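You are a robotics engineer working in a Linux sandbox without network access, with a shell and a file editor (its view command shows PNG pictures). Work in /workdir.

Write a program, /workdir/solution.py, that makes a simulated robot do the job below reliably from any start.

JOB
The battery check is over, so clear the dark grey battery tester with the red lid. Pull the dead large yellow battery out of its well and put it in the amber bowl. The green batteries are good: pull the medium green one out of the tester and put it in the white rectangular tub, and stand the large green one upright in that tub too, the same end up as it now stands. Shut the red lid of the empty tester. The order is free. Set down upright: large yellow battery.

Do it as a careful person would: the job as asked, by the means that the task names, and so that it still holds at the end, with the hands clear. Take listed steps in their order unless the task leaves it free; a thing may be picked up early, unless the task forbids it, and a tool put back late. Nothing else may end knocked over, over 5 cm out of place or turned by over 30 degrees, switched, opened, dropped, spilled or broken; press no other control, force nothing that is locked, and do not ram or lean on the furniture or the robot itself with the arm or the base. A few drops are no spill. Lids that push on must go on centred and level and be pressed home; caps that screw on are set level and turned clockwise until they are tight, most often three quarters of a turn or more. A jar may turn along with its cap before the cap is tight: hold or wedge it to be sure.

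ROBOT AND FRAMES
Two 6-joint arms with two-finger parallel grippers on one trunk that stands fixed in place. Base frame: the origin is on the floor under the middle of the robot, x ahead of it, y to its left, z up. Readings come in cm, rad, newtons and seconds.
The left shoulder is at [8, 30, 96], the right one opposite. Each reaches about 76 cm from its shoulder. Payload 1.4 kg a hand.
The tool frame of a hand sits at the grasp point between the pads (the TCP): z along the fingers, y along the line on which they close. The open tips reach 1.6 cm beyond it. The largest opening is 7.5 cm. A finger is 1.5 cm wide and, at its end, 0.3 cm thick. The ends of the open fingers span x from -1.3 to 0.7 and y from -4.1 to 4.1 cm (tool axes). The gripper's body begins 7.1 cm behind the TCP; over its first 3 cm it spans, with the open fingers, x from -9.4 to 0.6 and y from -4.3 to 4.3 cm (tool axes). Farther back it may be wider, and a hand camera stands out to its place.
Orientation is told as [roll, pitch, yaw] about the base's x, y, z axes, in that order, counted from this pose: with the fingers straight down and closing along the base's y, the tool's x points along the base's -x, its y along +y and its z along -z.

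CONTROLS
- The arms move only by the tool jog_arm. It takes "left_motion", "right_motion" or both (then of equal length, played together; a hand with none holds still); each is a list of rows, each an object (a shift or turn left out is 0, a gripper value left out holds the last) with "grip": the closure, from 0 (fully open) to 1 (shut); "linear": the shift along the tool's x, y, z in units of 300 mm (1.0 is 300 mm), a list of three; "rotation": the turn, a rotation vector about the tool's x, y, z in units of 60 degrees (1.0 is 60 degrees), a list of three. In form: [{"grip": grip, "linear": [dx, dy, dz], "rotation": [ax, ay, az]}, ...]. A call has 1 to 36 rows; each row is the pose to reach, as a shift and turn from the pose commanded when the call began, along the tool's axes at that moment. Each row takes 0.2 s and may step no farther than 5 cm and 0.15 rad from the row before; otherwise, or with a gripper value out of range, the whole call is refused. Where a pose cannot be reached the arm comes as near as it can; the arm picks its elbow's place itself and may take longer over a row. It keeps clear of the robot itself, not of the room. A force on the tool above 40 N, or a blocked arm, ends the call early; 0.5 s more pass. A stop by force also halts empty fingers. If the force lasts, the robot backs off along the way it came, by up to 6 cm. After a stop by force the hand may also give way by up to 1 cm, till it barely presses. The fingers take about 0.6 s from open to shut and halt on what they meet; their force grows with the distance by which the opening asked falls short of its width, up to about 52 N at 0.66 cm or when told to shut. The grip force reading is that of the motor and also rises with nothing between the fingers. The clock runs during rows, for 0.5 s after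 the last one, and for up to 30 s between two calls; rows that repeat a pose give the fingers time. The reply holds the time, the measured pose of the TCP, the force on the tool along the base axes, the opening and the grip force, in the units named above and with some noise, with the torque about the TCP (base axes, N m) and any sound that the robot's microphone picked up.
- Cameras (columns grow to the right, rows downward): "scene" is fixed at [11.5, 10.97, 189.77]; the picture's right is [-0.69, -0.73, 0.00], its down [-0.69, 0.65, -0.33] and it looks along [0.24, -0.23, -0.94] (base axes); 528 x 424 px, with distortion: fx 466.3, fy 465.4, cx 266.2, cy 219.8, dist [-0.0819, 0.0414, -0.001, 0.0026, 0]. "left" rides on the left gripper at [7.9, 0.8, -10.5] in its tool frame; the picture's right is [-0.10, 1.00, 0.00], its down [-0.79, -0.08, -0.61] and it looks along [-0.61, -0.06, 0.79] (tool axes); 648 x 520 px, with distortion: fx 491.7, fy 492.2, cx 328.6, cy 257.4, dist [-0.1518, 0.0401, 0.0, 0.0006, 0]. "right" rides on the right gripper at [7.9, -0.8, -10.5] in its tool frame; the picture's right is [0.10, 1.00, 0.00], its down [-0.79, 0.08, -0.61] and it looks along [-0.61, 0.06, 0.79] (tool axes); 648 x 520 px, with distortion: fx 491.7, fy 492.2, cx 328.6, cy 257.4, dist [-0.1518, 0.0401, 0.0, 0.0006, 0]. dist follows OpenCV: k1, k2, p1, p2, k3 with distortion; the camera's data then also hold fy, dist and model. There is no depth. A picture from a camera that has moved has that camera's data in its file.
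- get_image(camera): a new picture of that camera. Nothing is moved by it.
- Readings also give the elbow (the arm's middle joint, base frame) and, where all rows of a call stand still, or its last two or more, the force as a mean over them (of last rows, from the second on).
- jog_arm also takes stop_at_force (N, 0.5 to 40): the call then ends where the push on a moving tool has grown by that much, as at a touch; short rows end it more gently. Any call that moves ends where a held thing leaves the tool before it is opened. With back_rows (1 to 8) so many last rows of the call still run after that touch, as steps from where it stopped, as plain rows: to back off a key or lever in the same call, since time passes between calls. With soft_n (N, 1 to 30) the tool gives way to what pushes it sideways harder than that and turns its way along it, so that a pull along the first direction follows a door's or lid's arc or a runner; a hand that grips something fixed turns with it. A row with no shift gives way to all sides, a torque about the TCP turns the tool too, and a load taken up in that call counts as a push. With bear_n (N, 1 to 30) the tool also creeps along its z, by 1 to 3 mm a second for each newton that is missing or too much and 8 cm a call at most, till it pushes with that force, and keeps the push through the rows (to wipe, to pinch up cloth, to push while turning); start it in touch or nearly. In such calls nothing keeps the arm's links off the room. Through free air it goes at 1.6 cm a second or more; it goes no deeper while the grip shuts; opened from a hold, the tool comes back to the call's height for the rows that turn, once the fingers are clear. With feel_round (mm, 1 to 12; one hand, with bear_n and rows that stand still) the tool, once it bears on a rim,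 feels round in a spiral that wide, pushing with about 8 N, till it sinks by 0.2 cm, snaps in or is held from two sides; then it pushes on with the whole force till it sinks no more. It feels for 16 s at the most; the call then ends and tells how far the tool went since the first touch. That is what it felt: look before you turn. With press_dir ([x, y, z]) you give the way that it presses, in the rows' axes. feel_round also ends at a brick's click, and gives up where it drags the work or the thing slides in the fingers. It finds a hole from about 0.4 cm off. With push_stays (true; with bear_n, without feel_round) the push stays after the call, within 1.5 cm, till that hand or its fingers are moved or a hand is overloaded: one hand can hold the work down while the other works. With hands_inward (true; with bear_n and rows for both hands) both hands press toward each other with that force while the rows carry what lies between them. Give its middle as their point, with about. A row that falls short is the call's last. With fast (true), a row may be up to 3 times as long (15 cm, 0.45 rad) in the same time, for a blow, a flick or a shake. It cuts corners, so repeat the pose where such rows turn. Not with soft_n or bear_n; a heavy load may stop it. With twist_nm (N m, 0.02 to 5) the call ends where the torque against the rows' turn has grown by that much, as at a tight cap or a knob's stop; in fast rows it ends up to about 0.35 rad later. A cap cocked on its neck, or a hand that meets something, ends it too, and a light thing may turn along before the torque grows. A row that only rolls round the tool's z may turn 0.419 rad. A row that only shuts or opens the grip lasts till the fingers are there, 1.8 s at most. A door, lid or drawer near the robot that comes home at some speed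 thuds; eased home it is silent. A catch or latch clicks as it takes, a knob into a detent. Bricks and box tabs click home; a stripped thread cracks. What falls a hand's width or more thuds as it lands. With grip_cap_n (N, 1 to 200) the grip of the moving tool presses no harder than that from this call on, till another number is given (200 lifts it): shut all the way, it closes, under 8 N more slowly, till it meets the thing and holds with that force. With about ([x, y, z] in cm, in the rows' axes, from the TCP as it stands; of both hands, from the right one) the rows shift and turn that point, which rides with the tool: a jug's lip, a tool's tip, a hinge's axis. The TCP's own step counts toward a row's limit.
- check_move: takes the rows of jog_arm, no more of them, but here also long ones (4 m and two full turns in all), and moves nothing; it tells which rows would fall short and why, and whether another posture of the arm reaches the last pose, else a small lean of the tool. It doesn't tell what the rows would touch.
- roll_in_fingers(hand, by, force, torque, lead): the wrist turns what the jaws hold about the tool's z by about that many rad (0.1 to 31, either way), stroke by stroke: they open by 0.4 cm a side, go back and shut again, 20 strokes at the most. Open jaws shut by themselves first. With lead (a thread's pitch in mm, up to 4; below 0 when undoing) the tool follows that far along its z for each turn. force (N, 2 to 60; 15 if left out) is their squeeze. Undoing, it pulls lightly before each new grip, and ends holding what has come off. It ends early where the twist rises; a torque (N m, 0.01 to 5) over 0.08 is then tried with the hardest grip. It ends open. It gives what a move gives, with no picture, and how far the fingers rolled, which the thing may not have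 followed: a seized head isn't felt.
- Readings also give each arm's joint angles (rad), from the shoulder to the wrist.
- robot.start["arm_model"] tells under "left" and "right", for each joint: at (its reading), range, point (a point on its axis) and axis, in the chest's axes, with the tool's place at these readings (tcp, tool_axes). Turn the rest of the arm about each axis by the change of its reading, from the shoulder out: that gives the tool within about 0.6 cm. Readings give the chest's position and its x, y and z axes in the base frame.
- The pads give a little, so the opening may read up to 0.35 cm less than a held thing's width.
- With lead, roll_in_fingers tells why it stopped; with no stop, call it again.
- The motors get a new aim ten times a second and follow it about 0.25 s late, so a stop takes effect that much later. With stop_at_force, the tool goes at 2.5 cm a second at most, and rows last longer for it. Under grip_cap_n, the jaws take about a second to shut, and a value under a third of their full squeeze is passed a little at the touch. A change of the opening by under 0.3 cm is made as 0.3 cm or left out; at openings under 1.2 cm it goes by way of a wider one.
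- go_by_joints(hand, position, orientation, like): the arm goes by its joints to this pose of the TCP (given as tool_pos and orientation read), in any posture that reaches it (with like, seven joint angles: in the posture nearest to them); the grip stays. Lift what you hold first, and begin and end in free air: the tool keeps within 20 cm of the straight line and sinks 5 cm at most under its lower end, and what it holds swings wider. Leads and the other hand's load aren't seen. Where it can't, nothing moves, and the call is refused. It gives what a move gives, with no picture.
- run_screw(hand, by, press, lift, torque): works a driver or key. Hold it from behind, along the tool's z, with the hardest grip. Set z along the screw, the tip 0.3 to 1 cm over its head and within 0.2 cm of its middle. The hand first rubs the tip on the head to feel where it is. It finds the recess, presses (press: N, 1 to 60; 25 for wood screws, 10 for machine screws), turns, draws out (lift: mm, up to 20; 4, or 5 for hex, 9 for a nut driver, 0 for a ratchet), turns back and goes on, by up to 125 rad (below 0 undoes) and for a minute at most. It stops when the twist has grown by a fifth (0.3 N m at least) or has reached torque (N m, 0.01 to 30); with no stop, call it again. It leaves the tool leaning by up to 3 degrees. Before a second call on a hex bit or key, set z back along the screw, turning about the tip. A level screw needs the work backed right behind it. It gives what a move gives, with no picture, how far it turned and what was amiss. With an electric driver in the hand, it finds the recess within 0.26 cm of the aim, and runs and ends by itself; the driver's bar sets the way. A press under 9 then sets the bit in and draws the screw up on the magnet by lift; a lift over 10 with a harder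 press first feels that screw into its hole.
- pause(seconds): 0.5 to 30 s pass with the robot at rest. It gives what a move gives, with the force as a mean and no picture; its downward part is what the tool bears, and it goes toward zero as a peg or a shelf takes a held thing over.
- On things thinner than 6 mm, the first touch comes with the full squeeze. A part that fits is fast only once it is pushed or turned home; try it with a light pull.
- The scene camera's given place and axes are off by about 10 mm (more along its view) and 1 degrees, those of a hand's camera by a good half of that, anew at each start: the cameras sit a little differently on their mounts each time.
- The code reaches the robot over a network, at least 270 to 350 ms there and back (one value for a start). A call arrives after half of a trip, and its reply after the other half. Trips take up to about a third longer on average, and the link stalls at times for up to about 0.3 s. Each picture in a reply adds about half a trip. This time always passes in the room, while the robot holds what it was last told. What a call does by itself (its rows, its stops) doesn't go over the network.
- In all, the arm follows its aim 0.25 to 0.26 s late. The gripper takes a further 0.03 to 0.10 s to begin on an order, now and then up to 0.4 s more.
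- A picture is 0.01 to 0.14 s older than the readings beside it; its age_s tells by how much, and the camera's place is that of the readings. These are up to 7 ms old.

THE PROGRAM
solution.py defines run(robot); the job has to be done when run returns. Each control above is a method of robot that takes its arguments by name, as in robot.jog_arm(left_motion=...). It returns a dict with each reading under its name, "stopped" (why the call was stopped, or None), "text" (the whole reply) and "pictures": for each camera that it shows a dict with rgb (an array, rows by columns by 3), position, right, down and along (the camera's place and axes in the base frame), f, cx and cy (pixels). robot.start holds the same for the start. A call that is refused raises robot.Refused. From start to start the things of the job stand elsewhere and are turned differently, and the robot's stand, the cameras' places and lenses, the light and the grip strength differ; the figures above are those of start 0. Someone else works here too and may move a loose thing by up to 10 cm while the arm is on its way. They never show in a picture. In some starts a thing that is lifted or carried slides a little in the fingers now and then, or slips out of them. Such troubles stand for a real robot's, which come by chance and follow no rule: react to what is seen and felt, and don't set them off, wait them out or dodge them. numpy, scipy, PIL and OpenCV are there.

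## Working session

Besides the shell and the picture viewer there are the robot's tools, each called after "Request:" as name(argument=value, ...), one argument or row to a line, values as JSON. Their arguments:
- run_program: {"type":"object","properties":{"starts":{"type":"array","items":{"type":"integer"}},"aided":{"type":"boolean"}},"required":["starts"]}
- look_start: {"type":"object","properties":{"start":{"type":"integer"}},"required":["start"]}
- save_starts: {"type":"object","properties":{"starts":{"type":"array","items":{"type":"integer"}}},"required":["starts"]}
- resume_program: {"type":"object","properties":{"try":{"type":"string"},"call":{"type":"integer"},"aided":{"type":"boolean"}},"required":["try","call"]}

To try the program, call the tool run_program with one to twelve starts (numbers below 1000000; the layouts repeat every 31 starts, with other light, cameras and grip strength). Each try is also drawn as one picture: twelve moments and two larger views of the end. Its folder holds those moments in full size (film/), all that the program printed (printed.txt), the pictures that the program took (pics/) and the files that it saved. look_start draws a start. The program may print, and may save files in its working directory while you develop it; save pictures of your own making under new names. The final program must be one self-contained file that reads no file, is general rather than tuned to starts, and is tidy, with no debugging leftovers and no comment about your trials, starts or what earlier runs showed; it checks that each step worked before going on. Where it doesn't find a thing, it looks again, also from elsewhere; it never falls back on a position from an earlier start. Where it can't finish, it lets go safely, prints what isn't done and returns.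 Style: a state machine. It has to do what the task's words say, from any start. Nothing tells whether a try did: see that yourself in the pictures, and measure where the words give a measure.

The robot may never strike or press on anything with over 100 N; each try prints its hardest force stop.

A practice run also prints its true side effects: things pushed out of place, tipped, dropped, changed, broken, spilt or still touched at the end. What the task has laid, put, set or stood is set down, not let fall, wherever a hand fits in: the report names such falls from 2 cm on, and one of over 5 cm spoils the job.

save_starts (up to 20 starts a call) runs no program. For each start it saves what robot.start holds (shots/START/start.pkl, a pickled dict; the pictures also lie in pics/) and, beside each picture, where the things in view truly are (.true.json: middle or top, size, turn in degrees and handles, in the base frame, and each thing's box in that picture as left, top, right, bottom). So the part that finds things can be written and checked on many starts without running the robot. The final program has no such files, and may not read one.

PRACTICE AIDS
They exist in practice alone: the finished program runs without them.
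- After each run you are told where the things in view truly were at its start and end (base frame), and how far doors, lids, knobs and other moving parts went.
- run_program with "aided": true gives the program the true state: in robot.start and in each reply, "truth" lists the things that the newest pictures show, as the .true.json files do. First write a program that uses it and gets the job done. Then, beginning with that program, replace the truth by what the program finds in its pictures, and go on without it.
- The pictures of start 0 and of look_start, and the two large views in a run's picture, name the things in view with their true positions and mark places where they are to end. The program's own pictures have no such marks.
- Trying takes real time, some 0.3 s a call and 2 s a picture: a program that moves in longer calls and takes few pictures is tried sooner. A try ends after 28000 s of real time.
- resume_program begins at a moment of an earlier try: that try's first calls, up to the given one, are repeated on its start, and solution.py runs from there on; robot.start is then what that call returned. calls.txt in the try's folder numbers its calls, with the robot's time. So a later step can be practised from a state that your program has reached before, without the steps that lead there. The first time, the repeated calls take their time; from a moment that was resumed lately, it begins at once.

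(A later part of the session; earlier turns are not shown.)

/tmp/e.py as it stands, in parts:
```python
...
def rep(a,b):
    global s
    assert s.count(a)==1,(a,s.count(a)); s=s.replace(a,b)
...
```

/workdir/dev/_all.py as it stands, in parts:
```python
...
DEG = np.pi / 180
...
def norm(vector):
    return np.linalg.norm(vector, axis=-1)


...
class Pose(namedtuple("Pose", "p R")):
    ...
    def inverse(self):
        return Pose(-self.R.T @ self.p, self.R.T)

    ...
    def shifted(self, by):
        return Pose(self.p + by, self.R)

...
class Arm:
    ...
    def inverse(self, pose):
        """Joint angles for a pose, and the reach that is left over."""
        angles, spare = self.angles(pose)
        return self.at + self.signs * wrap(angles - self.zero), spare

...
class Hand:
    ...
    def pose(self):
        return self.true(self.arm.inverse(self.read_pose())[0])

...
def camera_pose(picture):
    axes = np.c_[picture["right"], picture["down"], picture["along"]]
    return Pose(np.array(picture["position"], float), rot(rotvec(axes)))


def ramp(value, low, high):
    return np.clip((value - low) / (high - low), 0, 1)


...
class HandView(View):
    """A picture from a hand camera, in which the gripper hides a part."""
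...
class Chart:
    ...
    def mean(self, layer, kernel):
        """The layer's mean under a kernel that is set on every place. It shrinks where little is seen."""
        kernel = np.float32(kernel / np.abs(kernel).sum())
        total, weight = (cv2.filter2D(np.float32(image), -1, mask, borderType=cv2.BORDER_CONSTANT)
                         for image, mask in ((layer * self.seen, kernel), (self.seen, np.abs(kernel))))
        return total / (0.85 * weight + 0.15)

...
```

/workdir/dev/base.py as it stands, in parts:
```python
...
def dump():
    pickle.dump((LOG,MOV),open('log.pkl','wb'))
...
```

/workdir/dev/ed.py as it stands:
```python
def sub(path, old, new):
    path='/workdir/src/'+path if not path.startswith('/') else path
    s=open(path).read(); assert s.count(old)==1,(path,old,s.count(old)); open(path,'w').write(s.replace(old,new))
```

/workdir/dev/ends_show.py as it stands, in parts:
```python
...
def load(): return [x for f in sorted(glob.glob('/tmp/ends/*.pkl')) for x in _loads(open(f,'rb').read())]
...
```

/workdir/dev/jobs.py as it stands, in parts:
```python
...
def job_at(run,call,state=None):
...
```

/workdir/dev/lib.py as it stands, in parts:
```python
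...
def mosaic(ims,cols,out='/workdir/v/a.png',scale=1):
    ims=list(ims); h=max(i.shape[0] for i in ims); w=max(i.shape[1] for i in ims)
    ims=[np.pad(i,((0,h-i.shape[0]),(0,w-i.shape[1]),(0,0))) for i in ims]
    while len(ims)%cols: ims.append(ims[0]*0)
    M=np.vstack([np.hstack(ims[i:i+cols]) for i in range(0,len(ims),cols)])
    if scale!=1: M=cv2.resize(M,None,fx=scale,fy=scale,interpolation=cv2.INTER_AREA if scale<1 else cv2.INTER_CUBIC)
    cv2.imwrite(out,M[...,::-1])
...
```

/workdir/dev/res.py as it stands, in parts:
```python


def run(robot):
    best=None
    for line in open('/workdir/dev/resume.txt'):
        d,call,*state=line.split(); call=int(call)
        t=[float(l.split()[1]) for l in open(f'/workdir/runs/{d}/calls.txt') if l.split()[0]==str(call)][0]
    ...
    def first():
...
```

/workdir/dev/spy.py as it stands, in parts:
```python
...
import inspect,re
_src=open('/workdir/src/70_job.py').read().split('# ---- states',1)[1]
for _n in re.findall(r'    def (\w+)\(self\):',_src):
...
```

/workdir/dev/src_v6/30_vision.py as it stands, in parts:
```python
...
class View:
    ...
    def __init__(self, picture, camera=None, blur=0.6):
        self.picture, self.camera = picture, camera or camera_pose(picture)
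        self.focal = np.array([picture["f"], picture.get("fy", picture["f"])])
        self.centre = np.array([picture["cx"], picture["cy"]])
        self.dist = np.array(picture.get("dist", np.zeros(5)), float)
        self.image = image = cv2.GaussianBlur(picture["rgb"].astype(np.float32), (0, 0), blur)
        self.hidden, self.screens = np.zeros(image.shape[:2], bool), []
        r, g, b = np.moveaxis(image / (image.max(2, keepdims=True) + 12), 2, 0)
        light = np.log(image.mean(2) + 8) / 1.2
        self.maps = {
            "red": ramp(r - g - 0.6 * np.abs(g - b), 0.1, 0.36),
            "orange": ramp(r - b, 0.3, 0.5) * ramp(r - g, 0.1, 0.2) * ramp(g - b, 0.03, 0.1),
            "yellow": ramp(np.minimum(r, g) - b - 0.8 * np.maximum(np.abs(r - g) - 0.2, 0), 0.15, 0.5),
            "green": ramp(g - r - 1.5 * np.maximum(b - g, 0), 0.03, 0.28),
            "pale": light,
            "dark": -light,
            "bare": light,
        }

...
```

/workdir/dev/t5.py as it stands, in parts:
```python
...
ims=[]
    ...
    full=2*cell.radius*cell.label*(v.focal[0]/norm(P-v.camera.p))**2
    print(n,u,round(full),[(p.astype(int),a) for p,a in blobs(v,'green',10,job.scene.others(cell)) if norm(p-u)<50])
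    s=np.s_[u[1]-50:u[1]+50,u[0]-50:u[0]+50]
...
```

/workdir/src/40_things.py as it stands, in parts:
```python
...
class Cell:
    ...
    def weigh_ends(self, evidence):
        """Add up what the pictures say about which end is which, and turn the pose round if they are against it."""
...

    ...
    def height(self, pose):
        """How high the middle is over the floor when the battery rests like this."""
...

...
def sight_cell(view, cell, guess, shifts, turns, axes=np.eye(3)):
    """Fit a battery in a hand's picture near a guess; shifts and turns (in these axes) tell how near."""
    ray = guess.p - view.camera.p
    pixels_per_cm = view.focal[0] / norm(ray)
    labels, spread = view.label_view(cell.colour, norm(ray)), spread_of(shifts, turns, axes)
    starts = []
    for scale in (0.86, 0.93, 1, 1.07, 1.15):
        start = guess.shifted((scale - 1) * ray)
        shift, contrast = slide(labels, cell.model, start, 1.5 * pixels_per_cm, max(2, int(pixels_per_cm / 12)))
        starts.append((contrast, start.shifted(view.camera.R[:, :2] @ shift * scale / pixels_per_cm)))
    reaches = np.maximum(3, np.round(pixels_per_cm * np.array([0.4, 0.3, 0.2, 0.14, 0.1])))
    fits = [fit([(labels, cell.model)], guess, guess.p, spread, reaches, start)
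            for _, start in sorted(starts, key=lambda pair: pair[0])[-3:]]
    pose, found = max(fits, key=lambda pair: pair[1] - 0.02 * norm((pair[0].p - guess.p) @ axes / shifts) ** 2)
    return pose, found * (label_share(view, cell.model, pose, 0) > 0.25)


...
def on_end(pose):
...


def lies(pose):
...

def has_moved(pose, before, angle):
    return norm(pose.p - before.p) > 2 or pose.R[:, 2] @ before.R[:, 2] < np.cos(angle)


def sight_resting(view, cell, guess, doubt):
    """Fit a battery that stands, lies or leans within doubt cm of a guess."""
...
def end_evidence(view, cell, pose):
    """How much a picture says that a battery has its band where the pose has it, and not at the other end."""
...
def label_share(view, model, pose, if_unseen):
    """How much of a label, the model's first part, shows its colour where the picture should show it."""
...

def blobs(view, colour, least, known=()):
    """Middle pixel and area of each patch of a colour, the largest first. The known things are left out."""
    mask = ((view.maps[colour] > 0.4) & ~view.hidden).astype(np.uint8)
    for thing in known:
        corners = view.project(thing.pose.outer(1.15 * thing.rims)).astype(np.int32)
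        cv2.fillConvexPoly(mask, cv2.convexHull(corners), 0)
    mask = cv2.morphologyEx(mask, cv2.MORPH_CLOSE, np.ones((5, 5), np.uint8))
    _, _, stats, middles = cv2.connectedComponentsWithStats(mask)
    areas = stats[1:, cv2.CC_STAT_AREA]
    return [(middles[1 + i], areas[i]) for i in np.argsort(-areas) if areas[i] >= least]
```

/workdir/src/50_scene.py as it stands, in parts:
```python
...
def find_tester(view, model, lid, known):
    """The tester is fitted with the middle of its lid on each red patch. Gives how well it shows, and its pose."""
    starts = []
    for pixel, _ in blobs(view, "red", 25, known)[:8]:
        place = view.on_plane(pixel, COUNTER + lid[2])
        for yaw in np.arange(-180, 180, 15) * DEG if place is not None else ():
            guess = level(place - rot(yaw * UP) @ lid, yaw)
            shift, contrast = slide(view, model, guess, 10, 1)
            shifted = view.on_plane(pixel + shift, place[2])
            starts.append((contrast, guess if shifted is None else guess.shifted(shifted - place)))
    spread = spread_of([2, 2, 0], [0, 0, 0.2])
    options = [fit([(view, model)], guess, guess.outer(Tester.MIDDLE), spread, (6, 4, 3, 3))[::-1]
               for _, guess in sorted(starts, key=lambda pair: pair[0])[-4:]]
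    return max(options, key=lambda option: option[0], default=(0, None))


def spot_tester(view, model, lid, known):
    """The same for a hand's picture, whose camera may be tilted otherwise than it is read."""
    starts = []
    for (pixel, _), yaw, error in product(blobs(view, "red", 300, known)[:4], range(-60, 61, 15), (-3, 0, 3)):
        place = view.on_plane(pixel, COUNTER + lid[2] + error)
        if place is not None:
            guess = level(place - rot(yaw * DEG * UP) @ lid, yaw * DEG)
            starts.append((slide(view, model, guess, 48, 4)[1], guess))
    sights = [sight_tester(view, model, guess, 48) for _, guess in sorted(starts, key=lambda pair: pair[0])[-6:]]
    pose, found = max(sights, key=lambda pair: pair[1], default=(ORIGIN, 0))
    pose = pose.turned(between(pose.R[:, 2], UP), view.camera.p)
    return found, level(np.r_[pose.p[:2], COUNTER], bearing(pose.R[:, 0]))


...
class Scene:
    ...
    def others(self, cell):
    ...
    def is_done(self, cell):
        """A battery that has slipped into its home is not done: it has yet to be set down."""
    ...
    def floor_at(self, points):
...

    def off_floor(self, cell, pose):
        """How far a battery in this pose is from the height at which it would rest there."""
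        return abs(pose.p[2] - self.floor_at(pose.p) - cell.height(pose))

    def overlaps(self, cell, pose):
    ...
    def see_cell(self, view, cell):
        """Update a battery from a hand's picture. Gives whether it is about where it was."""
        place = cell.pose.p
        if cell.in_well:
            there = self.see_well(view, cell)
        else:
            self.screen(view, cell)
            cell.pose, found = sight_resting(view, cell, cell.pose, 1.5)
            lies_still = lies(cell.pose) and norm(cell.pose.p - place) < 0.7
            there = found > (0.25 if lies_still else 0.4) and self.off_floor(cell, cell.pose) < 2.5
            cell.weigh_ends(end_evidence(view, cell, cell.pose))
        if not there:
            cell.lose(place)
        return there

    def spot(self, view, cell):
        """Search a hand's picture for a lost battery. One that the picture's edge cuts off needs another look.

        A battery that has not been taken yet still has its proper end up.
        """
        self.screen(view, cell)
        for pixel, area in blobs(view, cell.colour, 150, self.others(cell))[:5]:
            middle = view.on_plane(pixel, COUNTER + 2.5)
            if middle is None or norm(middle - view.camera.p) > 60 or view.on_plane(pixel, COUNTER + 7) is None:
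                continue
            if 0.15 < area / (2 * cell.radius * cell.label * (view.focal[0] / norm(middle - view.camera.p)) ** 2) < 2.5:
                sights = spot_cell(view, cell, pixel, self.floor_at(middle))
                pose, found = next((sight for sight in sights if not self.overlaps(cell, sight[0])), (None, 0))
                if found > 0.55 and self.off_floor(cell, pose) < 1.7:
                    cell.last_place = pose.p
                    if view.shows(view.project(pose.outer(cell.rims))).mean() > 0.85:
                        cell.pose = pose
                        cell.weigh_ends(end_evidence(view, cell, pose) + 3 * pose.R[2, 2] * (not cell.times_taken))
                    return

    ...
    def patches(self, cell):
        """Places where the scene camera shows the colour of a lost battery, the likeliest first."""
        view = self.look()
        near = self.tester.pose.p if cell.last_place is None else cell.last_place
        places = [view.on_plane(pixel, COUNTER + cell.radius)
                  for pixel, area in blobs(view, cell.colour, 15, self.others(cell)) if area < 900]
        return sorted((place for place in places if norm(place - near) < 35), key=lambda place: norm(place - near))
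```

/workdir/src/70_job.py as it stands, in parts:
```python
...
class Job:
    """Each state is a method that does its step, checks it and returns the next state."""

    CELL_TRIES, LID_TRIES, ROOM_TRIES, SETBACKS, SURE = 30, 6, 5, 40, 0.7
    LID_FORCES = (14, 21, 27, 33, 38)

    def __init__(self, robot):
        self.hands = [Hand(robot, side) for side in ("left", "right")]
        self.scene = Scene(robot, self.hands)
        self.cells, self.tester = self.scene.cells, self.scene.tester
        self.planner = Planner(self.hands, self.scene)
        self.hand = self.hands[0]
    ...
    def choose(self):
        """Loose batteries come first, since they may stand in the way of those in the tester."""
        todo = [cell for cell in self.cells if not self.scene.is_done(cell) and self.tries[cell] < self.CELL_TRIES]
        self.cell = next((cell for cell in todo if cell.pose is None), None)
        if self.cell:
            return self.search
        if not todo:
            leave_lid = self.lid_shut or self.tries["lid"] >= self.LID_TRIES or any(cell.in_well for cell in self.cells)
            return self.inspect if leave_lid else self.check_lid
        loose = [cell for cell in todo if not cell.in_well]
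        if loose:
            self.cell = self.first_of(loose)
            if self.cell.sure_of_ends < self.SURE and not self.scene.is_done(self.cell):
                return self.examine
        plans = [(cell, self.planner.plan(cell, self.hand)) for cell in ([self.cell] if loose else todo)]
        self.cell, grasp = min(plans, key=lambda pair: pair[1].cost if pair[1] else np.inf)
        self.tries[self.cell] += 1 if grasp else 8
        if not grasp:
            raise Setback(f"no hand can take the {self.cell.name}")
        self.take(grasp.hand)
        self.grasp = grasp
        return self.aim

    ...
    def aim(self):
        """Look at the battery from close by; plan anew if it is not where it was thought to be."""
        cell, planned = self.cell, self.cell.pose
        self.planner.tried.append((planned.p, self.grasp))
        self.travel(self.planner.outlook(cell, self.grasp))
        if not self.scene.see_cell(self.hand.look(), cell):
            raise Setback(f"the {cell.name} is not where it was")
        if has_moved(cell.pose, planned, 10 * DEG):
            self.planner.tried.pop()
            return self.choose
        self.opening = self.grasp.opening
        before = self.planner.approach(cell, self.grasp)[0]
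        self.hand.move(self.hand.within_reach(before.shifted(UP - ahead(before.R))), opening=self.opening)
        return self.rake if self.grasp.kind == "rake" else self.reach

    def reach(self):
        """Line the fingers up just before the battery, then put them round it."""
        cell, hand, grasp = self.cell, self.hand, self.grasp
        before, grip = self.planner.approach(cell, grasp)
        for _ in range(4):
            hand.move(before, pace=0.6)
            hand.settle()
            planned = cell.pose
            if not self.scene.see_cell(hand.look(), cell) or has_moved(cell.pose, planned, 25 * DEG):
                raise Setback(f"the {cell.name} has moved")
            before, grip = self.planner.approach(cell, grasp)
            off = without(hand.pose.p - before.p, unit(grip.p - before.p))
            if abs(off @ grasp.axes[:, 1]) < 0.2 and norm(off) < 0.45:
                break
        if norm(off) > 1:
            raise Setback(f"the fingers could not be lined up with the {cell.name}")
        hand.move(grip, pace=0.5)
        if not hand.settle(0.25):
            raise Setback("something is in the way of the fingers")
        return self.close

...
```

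View /workdir/v/a.png

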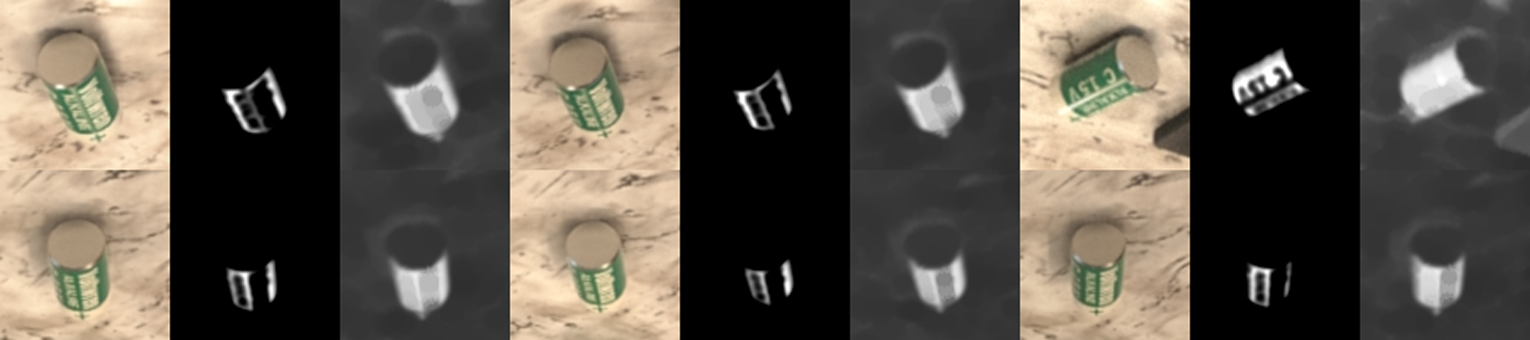

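```bash
cd /workdir && cat > dev/t6.py <<'EOF'
exec(open('/workdir/dev/lib.py').read())
rows={'scene':[],'hand':[]}
for n in sorted(int(d) for d in os.listdir('/workdir/shots')):
    S=pickle.load(open(f'/workdir/shots/{n}/start.pkl','rb'))
    for k,p in S['pictures'].items():
        im=cv2.GaussianBlur(p['rgb'].astype(np.float32),(0,0),0.9); n_=im/(im.max(2,keepdims=True)+12); r,g,b=np.moveaxis(n_,2,0)
        x=g-r-1.5*np.maximum(b-g,0); pale=im.mean(2)>np.percentile(im.mean(2),70)
        rows['scene' if k=='scene' else 'hand'].append((np.median(g-r),np.median((g-r)[pale]),np.median((g-b)[pale]),*np.percentile(x,[90,98])))
for k,v in rows.items():
    print(k); print(np.percentile(np.array(v),[0,5,25,50,75,95,100],axis=0))
EOF
python3 dev/t6.py
```

```text
scene
[[-0.19 -0.18  0.02 -0.16 -0.12]
 [-0.12 -0.12  0.04 -0.08 -0.04]
 [-0.1  -0.1   0.08 -0.06 -0.02]
 [-0.08 -0.08  0.1  -0.04 -0.  ]
 [-0.06 -0.05  0.11 -0.02  0.01]
 [-0.03 -0.02  0.13  0.    0.03]
 [ 0.05  0.05  0.14  0.08  0.09]]
hand
[[-0.13 -0.13 -0.07 -0.05 -0.02]
 [-0.1  -0.1  -0.04 -0.01  0.01]
 [-0.05 -0.03 -0.    0.03  0.04]
 [ 0.    0.04  0.04  0.05  0.06]
 [ 0.03  0.08  0.08  0.07  0.08]
 [ 0.06  0.11  0.11  0.09  0.1 ]
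 [ 0.1   0.14  0.13  0.12  0.13]]
```

```bash
cd /workdir && cat > dev/t6.py <<'EOF'
exec(open('/workdir/dev/lib.py').read())
rows=[]; names=[]
rng=np.random.default_rng(0)
for d in sorted(os.listdir('/workdir/runs')):
    fs=[f for f in sorted(glob.glob(f'/workdir/runs/{d}/pics/*.png')) if 'scene' not in f and '/000_' not in f]
    for f in rng.permutation(fs)[:8]:
        im=cv2.GaussianBlur(cv2.imread(f)[...,::-1].astype(np.float32),(0,0),0.9)[::2,::2]; n_=im/(im.max(2,keepdims=True)+12); r,g,b=np.moveaxis(n_,2,0)
        x=g-r-1.5*np.maximum(b-g,0); pale=im.mean(2)>np.percentile(im.mean(2),70); dark=im.mean(2)<np.percentile(im.mean(2),25)
        rows.append((np.median(g-r),np.median((g-r)[pale]),np.median((g-r)[dark]),np.median((g-b)[pale]),np.median((g-b)[dark]),*np.percentile(x,[50,80,90]))); names.append(f)
R=np.array(rows); print(len(R)); print(np.percentile(R,[0,1,5,25,50,75,95,99,100],axis=0)); print(np.corrcoef(R.T))
pickle.dump((names,R),open('/workdir/dev/casts.pkl','wb'))
EOF
python3 dev/t6.py
```

```text
1036
[[-0.17 -0.21 -0.17  0.   -0.04 -0.17 -0.12 -0.1 ]
 [-0.13 -0.14 -0.13  0.03 -0.03 -0.13 -0.09 -0.06]
 [-0.11 -0.12 -0.1   0.05  0.01 -0.11 -0.07 -0.05]
 [-0.09 -0.1  -0.06  0.08  0.04 -0.09 -0.05 -0.02]
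 [-0.07 -0.08 -0.04  0.09  0.06 -0.08 -0.03 -0.01]
 [-0.05 -0.06 -0.03  0.11  0.08 -0.05 -0.02  0.01]
 [-0.03 -0.03  0.    0.13  0.1  -0.03  0.01  0.04]
 [ 0.05  0.04  0.09  0.14  0.12  0.04  0.07  0.08]
 [ 0.1   0.06  0.11  0.16  0.14  0.06  0.09  0.1 ]]
[[ 1.    0.89  0.8  -0.64 -0.48  0.99  0.85  0.76]
 [ 0.89  1.    0.58 -0.67 -0.3   0.89  0.68  0.58]
 [ 0.8   0.58  1.   -0.42 -0.71  0.79  0.84  0.78]
 [-0.64 -0.67 -0.42  1.    0.59 -0.6  -0.36 -0.23]
 [-0.48 -0.3  -0.71  0.59  1.   -0.43 -0.48 -0.39]
 [ 0.99  0.89  0.79 -0.6  -0.43  1.    0.86  0.77]
 [ 0.85  0.68  0.84 -0.36 -0.48  0.86  1.    0.95]
 [ 0.76  0.58  0.78 -0.23 -0.39  0.77  0.95  1.  ]]
```

```bash
cd /workdir && cat > dev/t7.py <<'EOF'
exec(open('/workdir/dev/lib.py').read())
names,R=pickle.load(open('/workdir/dev/casts.pkl','rb'))
if len(sys.argv)>1: names=[f'/workdir/shots/{n}/pics/000_scene.png' for n in os.listdir('/workdir/shots')]
least=15 if len(sys.argv)>1 else 150
out=[]; ratio=[]
for f in names:
    rgb=cv2.imread(f)[...,::-1]; im=cv2.GaussianBlur(rgb.astype(np.float32),(0,0),0.6 if least==15 else 0.9); r,g,b=np.moveaxis(im/(im.max(2,keepdims=True)+12),2,0)
    x=g-r-1.5*np.maximum(b-g,0)
    old=cv2.morphologyEx(np.uint8(ramp(x,0.03,0.28)>0.4),cv2.MORPH_CLOSE,np.ones((5,5),np.uint8))
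    new=cv2.morphologyEx(np.uint8(ramp(x-np.median(g-r),0.08,0.3)>0.4),cv2.MORPH_CLOSE,np.ones((5,5),np.uint8))
    cnt=[]
    for a,b_ in((new,old),(old,new)):
        k,lab,st,_=cv2.connectedComponentsWithStats(a); cnt.append(sum(st[i,4]>=least and b_[lab==i].mean()<0.2 for i in range(1,k)))
    if cnt[0] or cnt[1]:
        v=rgb.copy(); v[(new>0)&(old==0)]=(255,0,255); v[(new==0)&(old>0)]=(0,0,255); v[(new>0)&(old>0)]=(0,255,0); out.append((cnt,v))
print(len(names),sum(c[0]>0 for c,_ in out),sum(c[1]>0 for c,_ in out))
out.sort(key=lambda o:-o[0][0]); mosaic([v for _,v in out[:20]+out[-4:]],6,scale=0.45 if least==150 else 0.55)
EOF
python3 dev/t7.py
```

```text
1036 87 18
```

View /workdir/v/a.png

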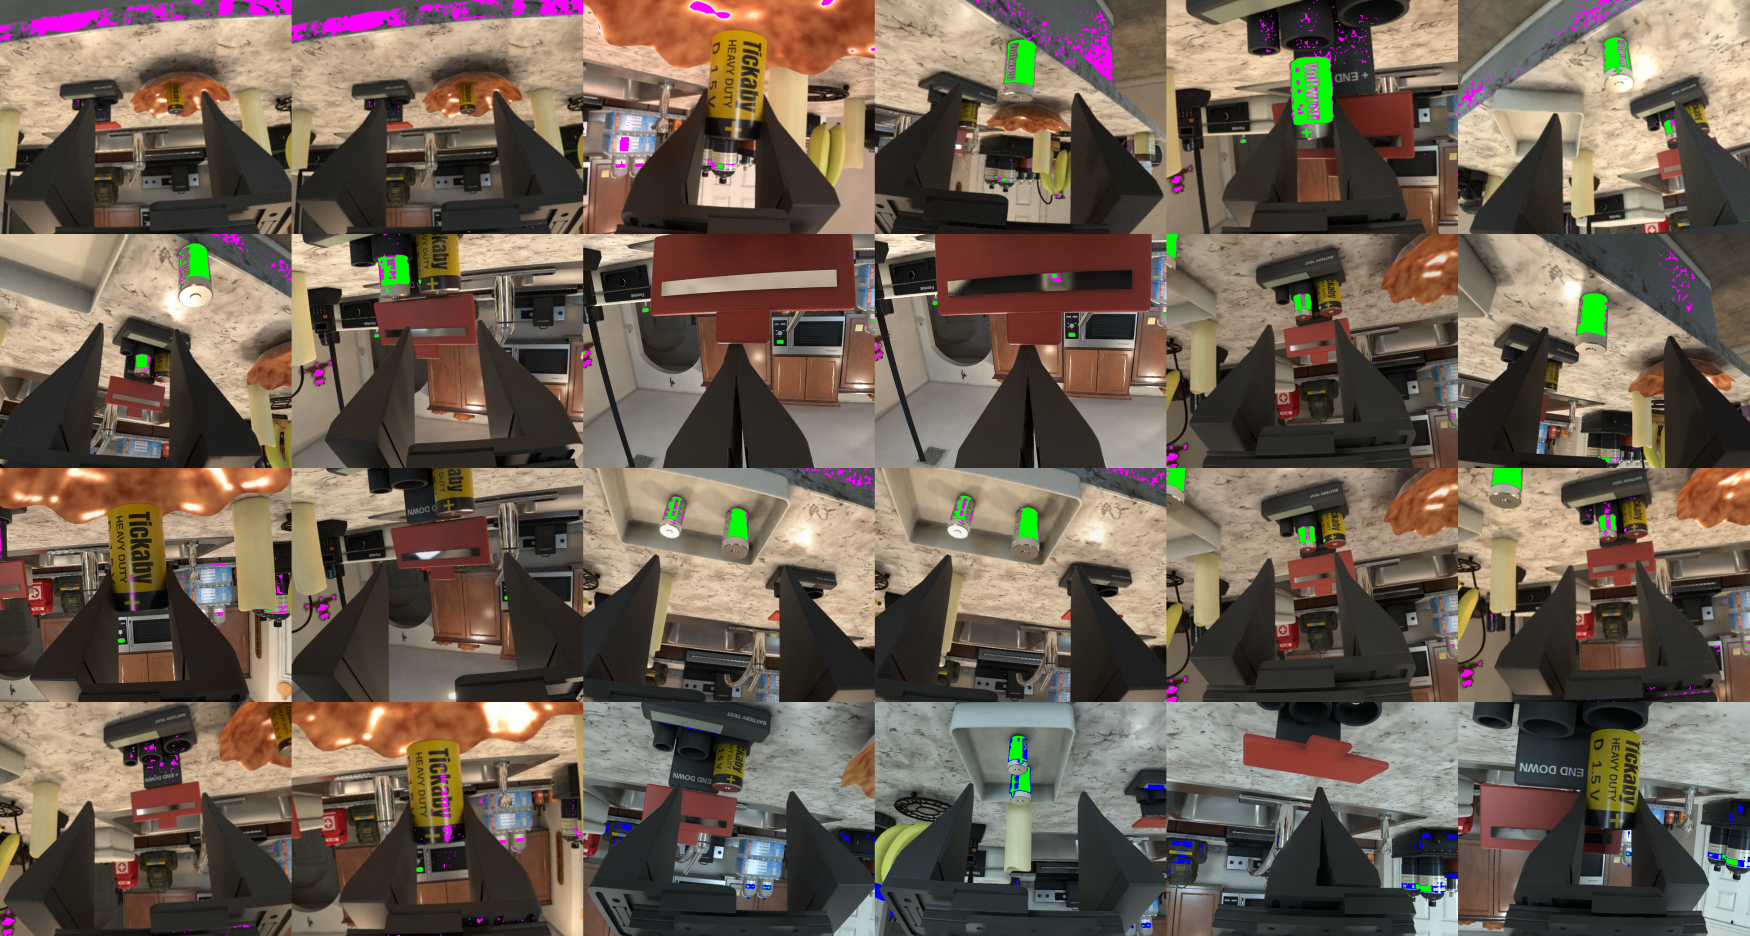

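```bash
cd /workdir && python3 - <<'EOF'
import sys; sys.path.insert(0,'/workdir/dev')
from ed import sub
sub('30_vision.py','''        light = np.log(image.mean(2) + 8) / 1.2
''','''        light, cast = np.log(image.mean(2) + 8) / 1.2, max(np.median(g - r), -0.06)
''')
sub('30_vision.py','''ramp(g - r - 1.5 * np.maximum(b - g, 0), 0.03, 0.28)''','''ramp(g - r - cast - 1.5 * np.maximum(b - g, 0), 0.08, 0.3)''')
sub('40_things.py','''    mask = cv2.morphologyEx(mask, cv2.MORPH_CLOSE, np.ones((5, 5), np.uint8))
''','''    mask = cv2.morphologyEx(mask, cv2.MORPH_CLOSE, np.ones((gap, gap), np.uint8))
''')
sub('40_things.py','''    mask = ((view.maps[colour] > 0.4) & ~view.hidden).astype(np.uint8)
''','''    mask, gap = ((view.maps[colour] > 0.4) & ~view.hidden).astype(np.uint8), 13 if least > 100 else 5
''')
sub('40_things.py','''label_share(view, cell.model, pose, 0) > 0.25)''','''label_share(view, cell.model, pose, 0) > 0.2)''')
EOF
python3 dev/t5.py | grep -v '^   '; sed -i 's/x-np.median(g-r),0.08/x-max(np.median(g-r),-0.06),0.08/' dev/t7.py; python3 dev/t7.py; python3 dev/t7.py scene
```

```text
8 [360 115] 1856 [(array([360, 123]), np.int32(372))]
10 [411 135] 1628 [(array([404, 147]), np.int32(293)), (array([421, 138]), np.int32(91))]
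13 [282 138] 1561 [(array([276, 136]), np.int32(894))]
54 [360 128] 1687 [(array([351, 147]), np.int32(251)), (array([369, 142]), np.int32(104))]
56 [333 139] 1491 [(array([328, 155]), np.int32(160)), (array([345, 151]), np.int32(93))]
58 [400 188] 1452 [(array([390, 205]), np.int32(259)), (array([406, 203]), np.int32(26))]
1036 13 18
100 7 1
```

```bash
cd /workdir && python3 - <<'EOF'
import sys; sys.path.insert(0,'/workdir/dev')
from ed import sub
sub('40_things.py','''def blobs(view, colour, least, known=()):
    """Middle pixel and area of each patch of a colour, the largest first. The known things are left out."""
    mask, gap = ((view.maps[colour] > 0.4) & ~view.hidden).astype(np.uint8), 13 if least > 100 else 5
''','''def blobs(view, colour, size, known):
    """Middle pixel and area of each patch of a colour, the largest first.

    Gaps and patches under size pixels across are ignored, and the known things are left out.
    """
    mask = ((view.maps[colour] > 0.4) & ~view.hidden).astype(np.uint8)
''')
sub('40_things.py','np.ones((gap, gap), np.uint8))','np.ones((size | 1, size | 1), np.uint8))')
sub('40_things.py','if areas[i] >= least]','if areas[i] >= size ** 2]')
sub('50_scene.py','blobs(view, "red", 25, known)','blobs(view, "red", 5, known)')
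sub('50_scene.py','blobs(view, "red", 300, known)','blobs(view, "red", 15, known)')
sub('50_scene.py','blobs(view, cell.colour, 150, self.others(cell))','blobs(view, cell.colour, 12, self.others(cell))')
sub('50_scene.py','blobs(view, cell.colour, 15, self.others(cell))','blobs(view, cell.colour, 4, self.others(cell))')
EOF
sed -i "s/blobs(v,'green',10,/blobs(v,'green',12,/" dev/t5.py; cat >> dev/t5.py <<'EOF'
for n in (8,10,13,54,56,58):
    job,_,L=job_at('063_start22',n-1); name,kw,rep=L[n-1]; h=job.hands[kw['camera']=='right']; h.reply=L[n-2][2]
    pic=rep['pictures'][kw['camera']]; v=HandView(pic,h,h.arm.inverse(camera_pose(pic)@h.told_mount.inverse())[0]); cell=job.cells[2]
    job.scene.spot(v,cell); print(n,cell.pose and (cell.pose.p,cell.pose.R[:,2],label_share(v,cell.model,cell.pose,0)))
EOF
python3 dev/t5.py | grep -v '^   '
```

```text
8 [360 115] 1856 [(array([360, 125]), np.int32(605))]
10 [411 135] 1628 [(array([410, 145]), np.int32(624))]
13 [282 138] 1561 [(array([275, 137]), np.int32(935))]
54 [360 128] 1687 [(array([358, 145]), np.int32(521))]
56 [333 139] 1491 [(array([336, 154]), np.int32(411))]
58 [400 188] 1452 [(array([395, 204]), np.int32(436))]
8 (array([68.55,  3.33, 91.56]), array([ 0.98, -0.17,  0.07]), np.float64(0.4092827004219409))
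10 (array([68.39,  3.33, 91.67]), array([ 0.98, -0.17,  0.07]), np.float64(0.4366812227074236))
13 (array([67.59,  4.74, 91.71]), array([ 0.98, -0.21,  0.05]), np.float64(0.7759197324414716))
54 (array([66.87, -0.86, 91.73]), array([ 0.66, -0.75,  0.07]), np.float64(0.400990099009901))
56 (array([66.72, -0.28, 92.05]), array([ 0.66, -0.75,  0.06]), np.float64(0.40437158469945356))
58 (array([66.25, -0.02, 92.15]), array([ 0.66, -0.75,  0.06]), np.float64(0.4195121951219512))
```

```bash
cd /workdir && python3 - <<'EOF'
import sys; sys.path.insert(0,'/workdir/dev')
from ed import sub
sub('50_scene.py','''    def off_floor(self, cell, pose):
        """How far a battery in this pose is from the height at which it would rest there."""
        return abs(pose.p[2] - self.floor_at(pose.p) - cell.height(pose))
''','''    def over_floor(self, cell, pose):
        """How far a battery in this pose is above the height at which it would rest there."""
        return pose.p[2] - self.floor_at(pose.p) - cell.height(pose)

    def grounded(self, view, cell, pose):
        """From afar, the floor under a lying battery tells more about its distance than its size does."""
        ray = pose.p - view.camera.p
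        return pose.shifted(-0.7 * ray / ray[2] * self.over_floor(cell, pose)) if lies(pose) and norm(ray) > 25 else pose
''')
sub('50_scene.py','''            cell.pose, found = sight_resting(view, cell, cell.pose, 1.5)
            lies_still = lies(cell.pose) and norm(cell.pose.p - place) < 0.7
            there = found > (0.25 if lies_still else 0.4) and self.off_floor(cell, cell.pose) < 2.5
            cell.weigh_ends(end_evidence(view, cell, cell.pose))
''','''            pose, found = sight_resting(view, cell, cell.pose, 1.5)
            lies_still = lies(pose) and norm(pose.p - place) < 0.7
            there = found > (0.25 if lies_still else 0.4) and abs(self.over_floor(cell, pose)) < 2.5
            cell.pose = self.grounded(view, cell, pose)
            cell.weigh_ends(end_evidence(view, cell, pose))
''')
sub('50_scene.py','''                if found > 0.55 and self.off_floor(cell, pose) < 1.7:''','''                if found > 0.55 and abs(self.over_floor(cell, pose)) < 1.7:''')
sub('50_scene.py','''                        cell.pose = pose
''','''                        cell.pose = self.grounded(view, cell, pose)
''')
sub('40_things.py','''    return norm(pose.p - before.p) > 2 or pose.R[:, 2] @ before.R[:, 2] < np.cos(angle)''','''    return norm(pose.p - before.p) > far or pose.R[:, 2] @ before.R[:, 2] < np.cos(angle)''')
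sub('40_things.py','def has_moved(pose, before, angle):','def has_moved(pose, before, far, angle):')
sub('70_job.py','has_moved(cell.pose, planned, 10 * DEG)','has_moved(cell.pose, planned, 2 if on_end(planned) else 1, 10 * DEG)')
sub('70_job.py','has_moved(cell.pose, planned, 25 * DEG)','has_moved(cell.pose, planned, 2, 25 * DEG)')
sub('70_job.py','''            if self.cell.sure_of_ends < self.SURE and not self.scene.is_done(self.cell):''','''            if self.cell.upright and self.cell.sure_of_ends < self.SURE and not self.scene.is_done(self.cell):''')
sub('70_job.py','SURE = 30, 6, 5, 40, 0.7','SURE = 45, 6, 5, 50, 0.7')
EOF
grep -n "off_floor" src/*; python3 dev/t5.py | grep -v '^   ' | tail -6; ./mk.sh dev/res.py; awk 'length>120' src/*
```

```text
8 (array([67.11,  3.93, 92.52]), array([ 0.98, -0.17,  0.07]), np.float64(0.42616033755274263))
10 (array([67.02,  3.82, 92.54]), array([ 0.98, -0.17,  0.07]), np.float64(0.42543859649122806))
13 (array([66.37,  4.08, 92.52]), array([ 0.98, -0.21,  0.05]), np.float64(0.7658862876254181))
54 (array([65.87,  0.33, 92.56]), array([ 0.66, -0.75,  0.07]), np.float64(0.41089108910891087))
56 (array([65.94,  0.7 , 92.64]), array([ 0.66, -0.75,  0.06]), np.float64(0.4207650273224044))
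58 (array([65.59,  0.61, 92.66]), array([ 0.66, -0.75,  0.06]), np.float64(0.4097560975609756))
2173 solution.py
        return pose.shifted(-0.7 * ray / ray[2] * self.over_floor(cell, pose)) if lies(pose) and norm(ray) > 25 else pose
```

Request:
resume_program(
  try="056_start22",
  call=118,
  aided=true,
)

```text
start 22: the program ran to its end; ended at 574 s after 161 calls; force stops 0; side effects: none; picture: runs/064_start22/film.png
truly, at the start (base frame, cm): large battery middle [67.0, 18.4, 95.6], turned -90.0 degrees; amber bowl middle [65.7, 34.3, 93.6], turned -100.0 degrees; medium battery middle [67.0, 14.2, 96.2], turned -90.0 degrees; battery tub middle [56.4, -19.6, 93.4], turned 159.0 degrees; large battery middle [47.6, 10.7, 94.4], turned 9.0 degrees; battery tester lid middle [70.4, 15.0, 101.3], turned to 100.0 degrees (shut 0.0, open 100.0); battery tester middle [66.2, 15.0, 95.0], turned -90.0 degrees; headlamp head middle [61.0, -53.9, 95.0], turned to 0.0 degrees (shut 0.0, open 60.0); headlamp switch middle [61.7, -54.0, 98.2], slid to -0.0 (shut 0.0, open 0.2); led candle middle [74.1, 52.4, 99.4], turned 10.0 degrees; headlamp middle [65.4, -54.4, 95.8], turned -96.0 degrees
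truly, at the end (base frame, cm): large battery middle [66.5, 33.5, 95.0], turned -74.0 degrees; amber bowl middle [65.7, 34.3, 93.6], turned -100.0 degrees; medium battery middle [55.8, -18.5, 93.1], turned -156.0 degrees; battery tub middle [56.4, -19.4, 93.4], turned 158.0 degrees; large battery middle [60.4, -21.2, 94.8], turned -3.0 degrees; battery tester lid middle [67.4, 15.2, 99.2], turned to -0.0 degrees (shut 0.0, open 100.0); headlamp switch middle [61.7, -54.0, 98.2], slid to -0.0 (shut 0.0, open 0.2); headlamp head middle [61.0, -53.9, 95.0], turned to 0.0 degrees (shut 0.0, open 60.0); tail cap middle [60.5, -70.7, 107.2], turned -160.0 degrees; short flashlight switch middle [59.9, -68.9, 95.8], slid to -0.0 (shut 0.0, open 0.2); headlamp middle [65.4, -54.4, 95.8], turned -96.0 degrees
truly, parts that move: battery tester lid turns from 0 (shut) to 100 (open) degrees: 100 at the start, -0 to 100 on the way, -0 at the end; headlamp head turns from 0 (shut) to 60 (open) degrees: 0 at the start, 0 to 0 on the way, 0 at the end; headlamp switch slides from 0 (shut) to 2 (open) mm: -0 at the start, -0 to -0 on the way, -0 at the end; short flashlight switch slides from 0 (shut) to 2 (open) mm: -0 at the start, -0 to -0 on the way, -0 at the end; two-way radio power knob turns from 0 (shut) to 240 (open) degrees: 0 at the start, 0 to 0 on the way, 0 at the end; two-way radio four key slides from 0 (shut) to 1 (open) mm: -0 at the start, -0 to -0 on the way, -0 at the end; two-way radio seven key slides from 0 (shut) to 1 (open) mm: -0 at the start, -0 to -0 on the way, -0 at the end; two-way radio one key slides from 0 (shut) to 1 (open) mm: -0 at the start, -0 to -0 on the way, -0 at the end
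The job is done.
```

```bash
cd /workdir && grep '^== \(aim\|lower\|rake\)\|!!\|medium\[\|plan' runs/064_start22/log.txt | cut -c1-200; grep -A8 "== rake" runs/064_start22/log.txt | grep "read=\|rake" | cut -c1-150; cat dev/sum.sh dev/lg.sh
```

```text
[5] pic scene bowl[65.7, 34.3, 93.6] large[60.5, -21.3, 94.8] large[66.5, 33.5, 95.0] lid[70.0, 15.3, 101.3]a100.0 medium[65.6, 3.5, 92.7]t90 tub[56.4, -19.6, 93.4]
     plan ('medium green battery', ('left', 'rake', 11.6))
== aim medium green battery rake o0.0 left t 146 tilt 55 yaw -23 slope -45 skew 24 at [67.05  3.91 92.53] up [ 0.98 -0.17  0.07]
== rake medium green battery 
[20] pic scene medium[65.6, 3.5, 92.6]t90
     plan ('medium green battery', ('left', 'rake', 12.4))
== aim medium green battery rake o0.0 left t 159 tilt 50 yaw -23 slope -50 skew 43 at [66.9   3.7  92.61] up [ 0.99 -0.15  0.07]
== rake medium green battery 
[37] pic scene medium[65.7, 3.5, 92.6]t90
     plan ('medium green battery', ('left', 'rake', 12.6))
== aim medium green battery rake o0.0 left t 173 tilt 55 yaw -23 slope 45 skew 38 at [66.12  3.99 92.65] up [ 0.98 -0.17  0.03]
== rake medium green battery 
[53] pic scene medium[64.3, 0.1, 92.7]t90
     plan ('medium green battery', ('right', 'rake', 9.5))
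== aim medium green battery rake o0.0 right t -101 tilt 50 yaw 27 slope -50 skew 11 at [65.14  0.55 92.72] up [ 0.69 -0.73  0.03]
== rake medium green battery 
[69] pic scene medium[62.0, -1.5, 92.6]t90
     plan ('medium green battery', ('right', 'rake', 7.4))
== aim medium green battery rake o0.0 right t 97 tilt 55 yaw 27 slope 24 skew 54 at [63.08 -1.14 92.76] up [ 0.55 -0.84  0.03]
== rake medium green battery 
[84] pic scene medium[59.5, -3.1, 92.7]t90
     plan ('medium green battery', ('right', 'ends', 2.7))
== aim medium green battery ends o7.5 right t 105 tilt 46 yaw 13 slope 2 skew 82 at [59.22 -3.16 92.6 ] up [ 0.31 -0.95  0.05]
     plan ('medium green battery', ('right', 'ends', 2.4))
== aim medium green battery ends o7.5 right t 116 tilt 46 yaw 13 slope 2 skew 81 at [59.95 -2.37 92.7 ] up [ 0.34 -0.94  0.03]
[116] pic right medium[59.4, -3.4, 95.3]t90
[120] pic right medium[54.5, -19.2, 98.9]t84
== lower medium green battery place [ 54.87 -18.07  91.8 ] axis [ 0.44 -0.89  0.14] c1.6 True held [ 0.31 -0.03  0.73] [-0.02 -1.    0.04]
[132] pic right large[60.4, -21.2, 94.8] medium[55.8, -18.5, 93.1]t90 tub[56.4, -19.4, 93.4]
== rake medium green battery 
[13] l t=235 n=3 read=[65.61  4.36 96.92] F=[-8.8  3.2 -0.8] w=0.0 gf=39.3  
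[14] l t=236 n=1 read=[65.52  4.34 96.65] F=[ 5.1 -1.9  2.5] w=0.0 gf=38.9  
[15] l t=237 n=1 read=[65.45  4.36 96.3 ] F=[-9.4  3.8 -2.1] w=0.0 gf=39.1  
[16] l t=243 n=25 read=[64.89  0.14 93.51] F=[-7.8  3.4 -0.2] w=0.0 gf=39.1  
[17] l t=245 n=7 read=[63.43  0.58 98.31] F=[ 6.7 -1.5 -0.8] w=0.0 gf=38.7  
[18] l t=247 n=5 read=[ 60.8    2.   105.56] F=[-6.   2.1 -4.7] w=7.51 gf=0.0  
[19] l t=253 n=23 read=[ 25.56  41.81 108.41] F=[ 3.8 -0.1  3.8] w=7.51 gf=0.0  
== rake medium green battery 
[29] l t=278 n=3 read=[65.34  4.15 96.28] F=[-7.7  1.6 -0.9] w=0.0 gf=36.8  
[30] l t=279 n=1 read=[65.39  4.1  96.35] F=[-4.2  1.4  0.2] w=0.0 gf=36.7  
[31] l t=280 n=1 read=[65.41  4.1  96.14] F=[-4.8  1.1  0.1] w=0.0 gf=37.8  
[32] l t=281 n=1 read=[65.41  4.11 96.09] F=[-2.4  1.2  0.6] w=0.0 gf=36.8  
[33] l t=287 n=25 read=[64.86 -0.27 93.29] F=[-6.8  3.4 -0.8] w=0.0 gf=36.7  
[34] l t=289 n=7 read=[63.5   0.29 97.87] F=[ 0.9 -0.1 -2.7] w=0.0 gf=38.0  
[35] l t=291 n=5 read=[ 60.81   1.67 105.71] F=[ 4.9 -1.7  0.4] w=7.45 gf=0.0  
== rake medium green battery 
[45] l t=320 n=3 read=[65.72  4.35 96.42] F=[-5.6  2.4 -0.4] w=0.0 gf=42.6  
[46] l t=321 n=1 read=[66.    4.37 96.43] F=[-13.1   6.9  -2.4] w=0.0 gf=42.9  
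[47] l t=322 n=1 read=[65.89  4.21 96.29] F=[-12.4   6.6  -2. ] w=0.0 gf=42.8  
[48] l t=323 n=1 read=[65.87  4.31 96.21] F=[ 2.9 -1.1  1.8] w=0.0 gf=43.0  
[49] l t=329 n=25 read=[65.77  0.3  94.42] F=[-7.3  5.9 -0.1] w=0.0 gf=43.1  
[50] l t=331 n=7 read=[63.92  0.53 97.99] F=[ 0.5 -0.3 -2.4] w=0.0 gf=43.1  
[51] l t=333 n=5 read=[ 61.32   1.86 105.46] F=[ 2.4 -1.  -1.3] w=7.51 gf=0.2  
== rake medium green battery 
[62] r t=366 n=3 read=[65.07 -0.76 96.42] F=[-7.6 -5.5 -1.1] w=0.0 gf=39.1  
[63] r t=368 n=1 read=[65.08 -0.93 95.72] F=[-3.6 -2.7 -0.9] w=0.0 gf=39.1  
[64] r t=369 n=1 read=[64.9  -1.05 95.29] F=[6.7 4.1 1.9] w=0.0 gf=39.1  
[65] r t=375 n=26 read=[62.14 -3.72 93.54] F=[5.8 3.5 0.2] w=0.0 gf=38.8  
[66] r t=377 n=7 read=[60.4  -4.76 97.68] F=[ 2.7  0.9 -2.2] w=0.0 gf=39.2  
[67] r t=379 n=5 read=[ 57.81  -6.15 105.11] F=[-1.4 -0.8 -3.2] w=7.48 gf=0.1  
[68] r t=386 n=33 read=[ 26.53 -43.58 108.03] F=[ 3.1 -0.9  3.8] w=7.48 gf=0.1  
== rake medium green battery 
[77] r t=406 n=3 read=[62.81 -1.88 95.95] F=[-8.1 -3.3 -1.6] w=0.0 gf=40.3  
[78] r t=407 n=1 read=[63.01 -1.85 96.11] F=[2.9 1.1 2.1] w=0.0 gf=40.4  
[79] r t=408 n=1 read=[62.69 -1.96 95.73] F=[0.6 0.1 0.3] w=0.0 gf=40.6  
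[80] r t=414 n=26 read=[59.62 -4.17 93.89] F=[6.2 3.4 1.8] w=0.0 gf=40.2  
[81] r t=417 n=7 read=[57.86 -5.08 97.94] F=[ 5.4  2.4 -0.7] w=0.0 gf=40.7  
[82] r t=418 n=5 read=[ 55.04  -6.46 105.38] F=[-1.5 -0.3 -3.9] w=7.48 gf=0.1  
[83] r t=424 n=21 read=[ 26.27 -43.69 108.05] F=[ 3.  -2.5  4.8] w=7.48 gf=0.0  
#!/bin/sh
# short trace of runs: sum.sh 018
for d in /workdir/runs/$1_start*; do echo "--- $(basename $d) $(grep -c '^\[' $d/log.txt) calls $(grep -o ' t=[0-9]*' $d/log.txt | tail -1) lid $(grep lid_angle $d/log.txt | awk '{printf "%s ",$2}') presses $(sed -n '/== press_lid/,/== check_lid/p' $d/log.txt | grep -c '^\[') clicks $(grep -c click $d/log.txt)"; awk '/^\[/{n=$1} /^!!/{print n, substr($0,12,110)} /^== (examine|hang|search)/{print n,$0}' $d/log.txt | head -${2:-14}; done
#!/bin/sh
# lg.sh RUN FROM TO : states, pictures and setbacks between two calls
awk -v a=$2 -v b=$3 '/^\[/{n=substr($1,2)+0} n>=a&&n<=b' /workdir/runs/$1/log.txt | grep -v "find_\|^== \(recover\|survey\|calibrate\|choose\)\|pic scene *$" | if [ -z "$4" ]; then grep -v "^     fit\|^\[[0-9]*\] [lr] t=.*gf=[0-9.]* *$"; else cat; fi | sed 's/np.float64//; s/ battery//g; s/array//g; s/the commanded pose.*//' | cut -c1-210
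```

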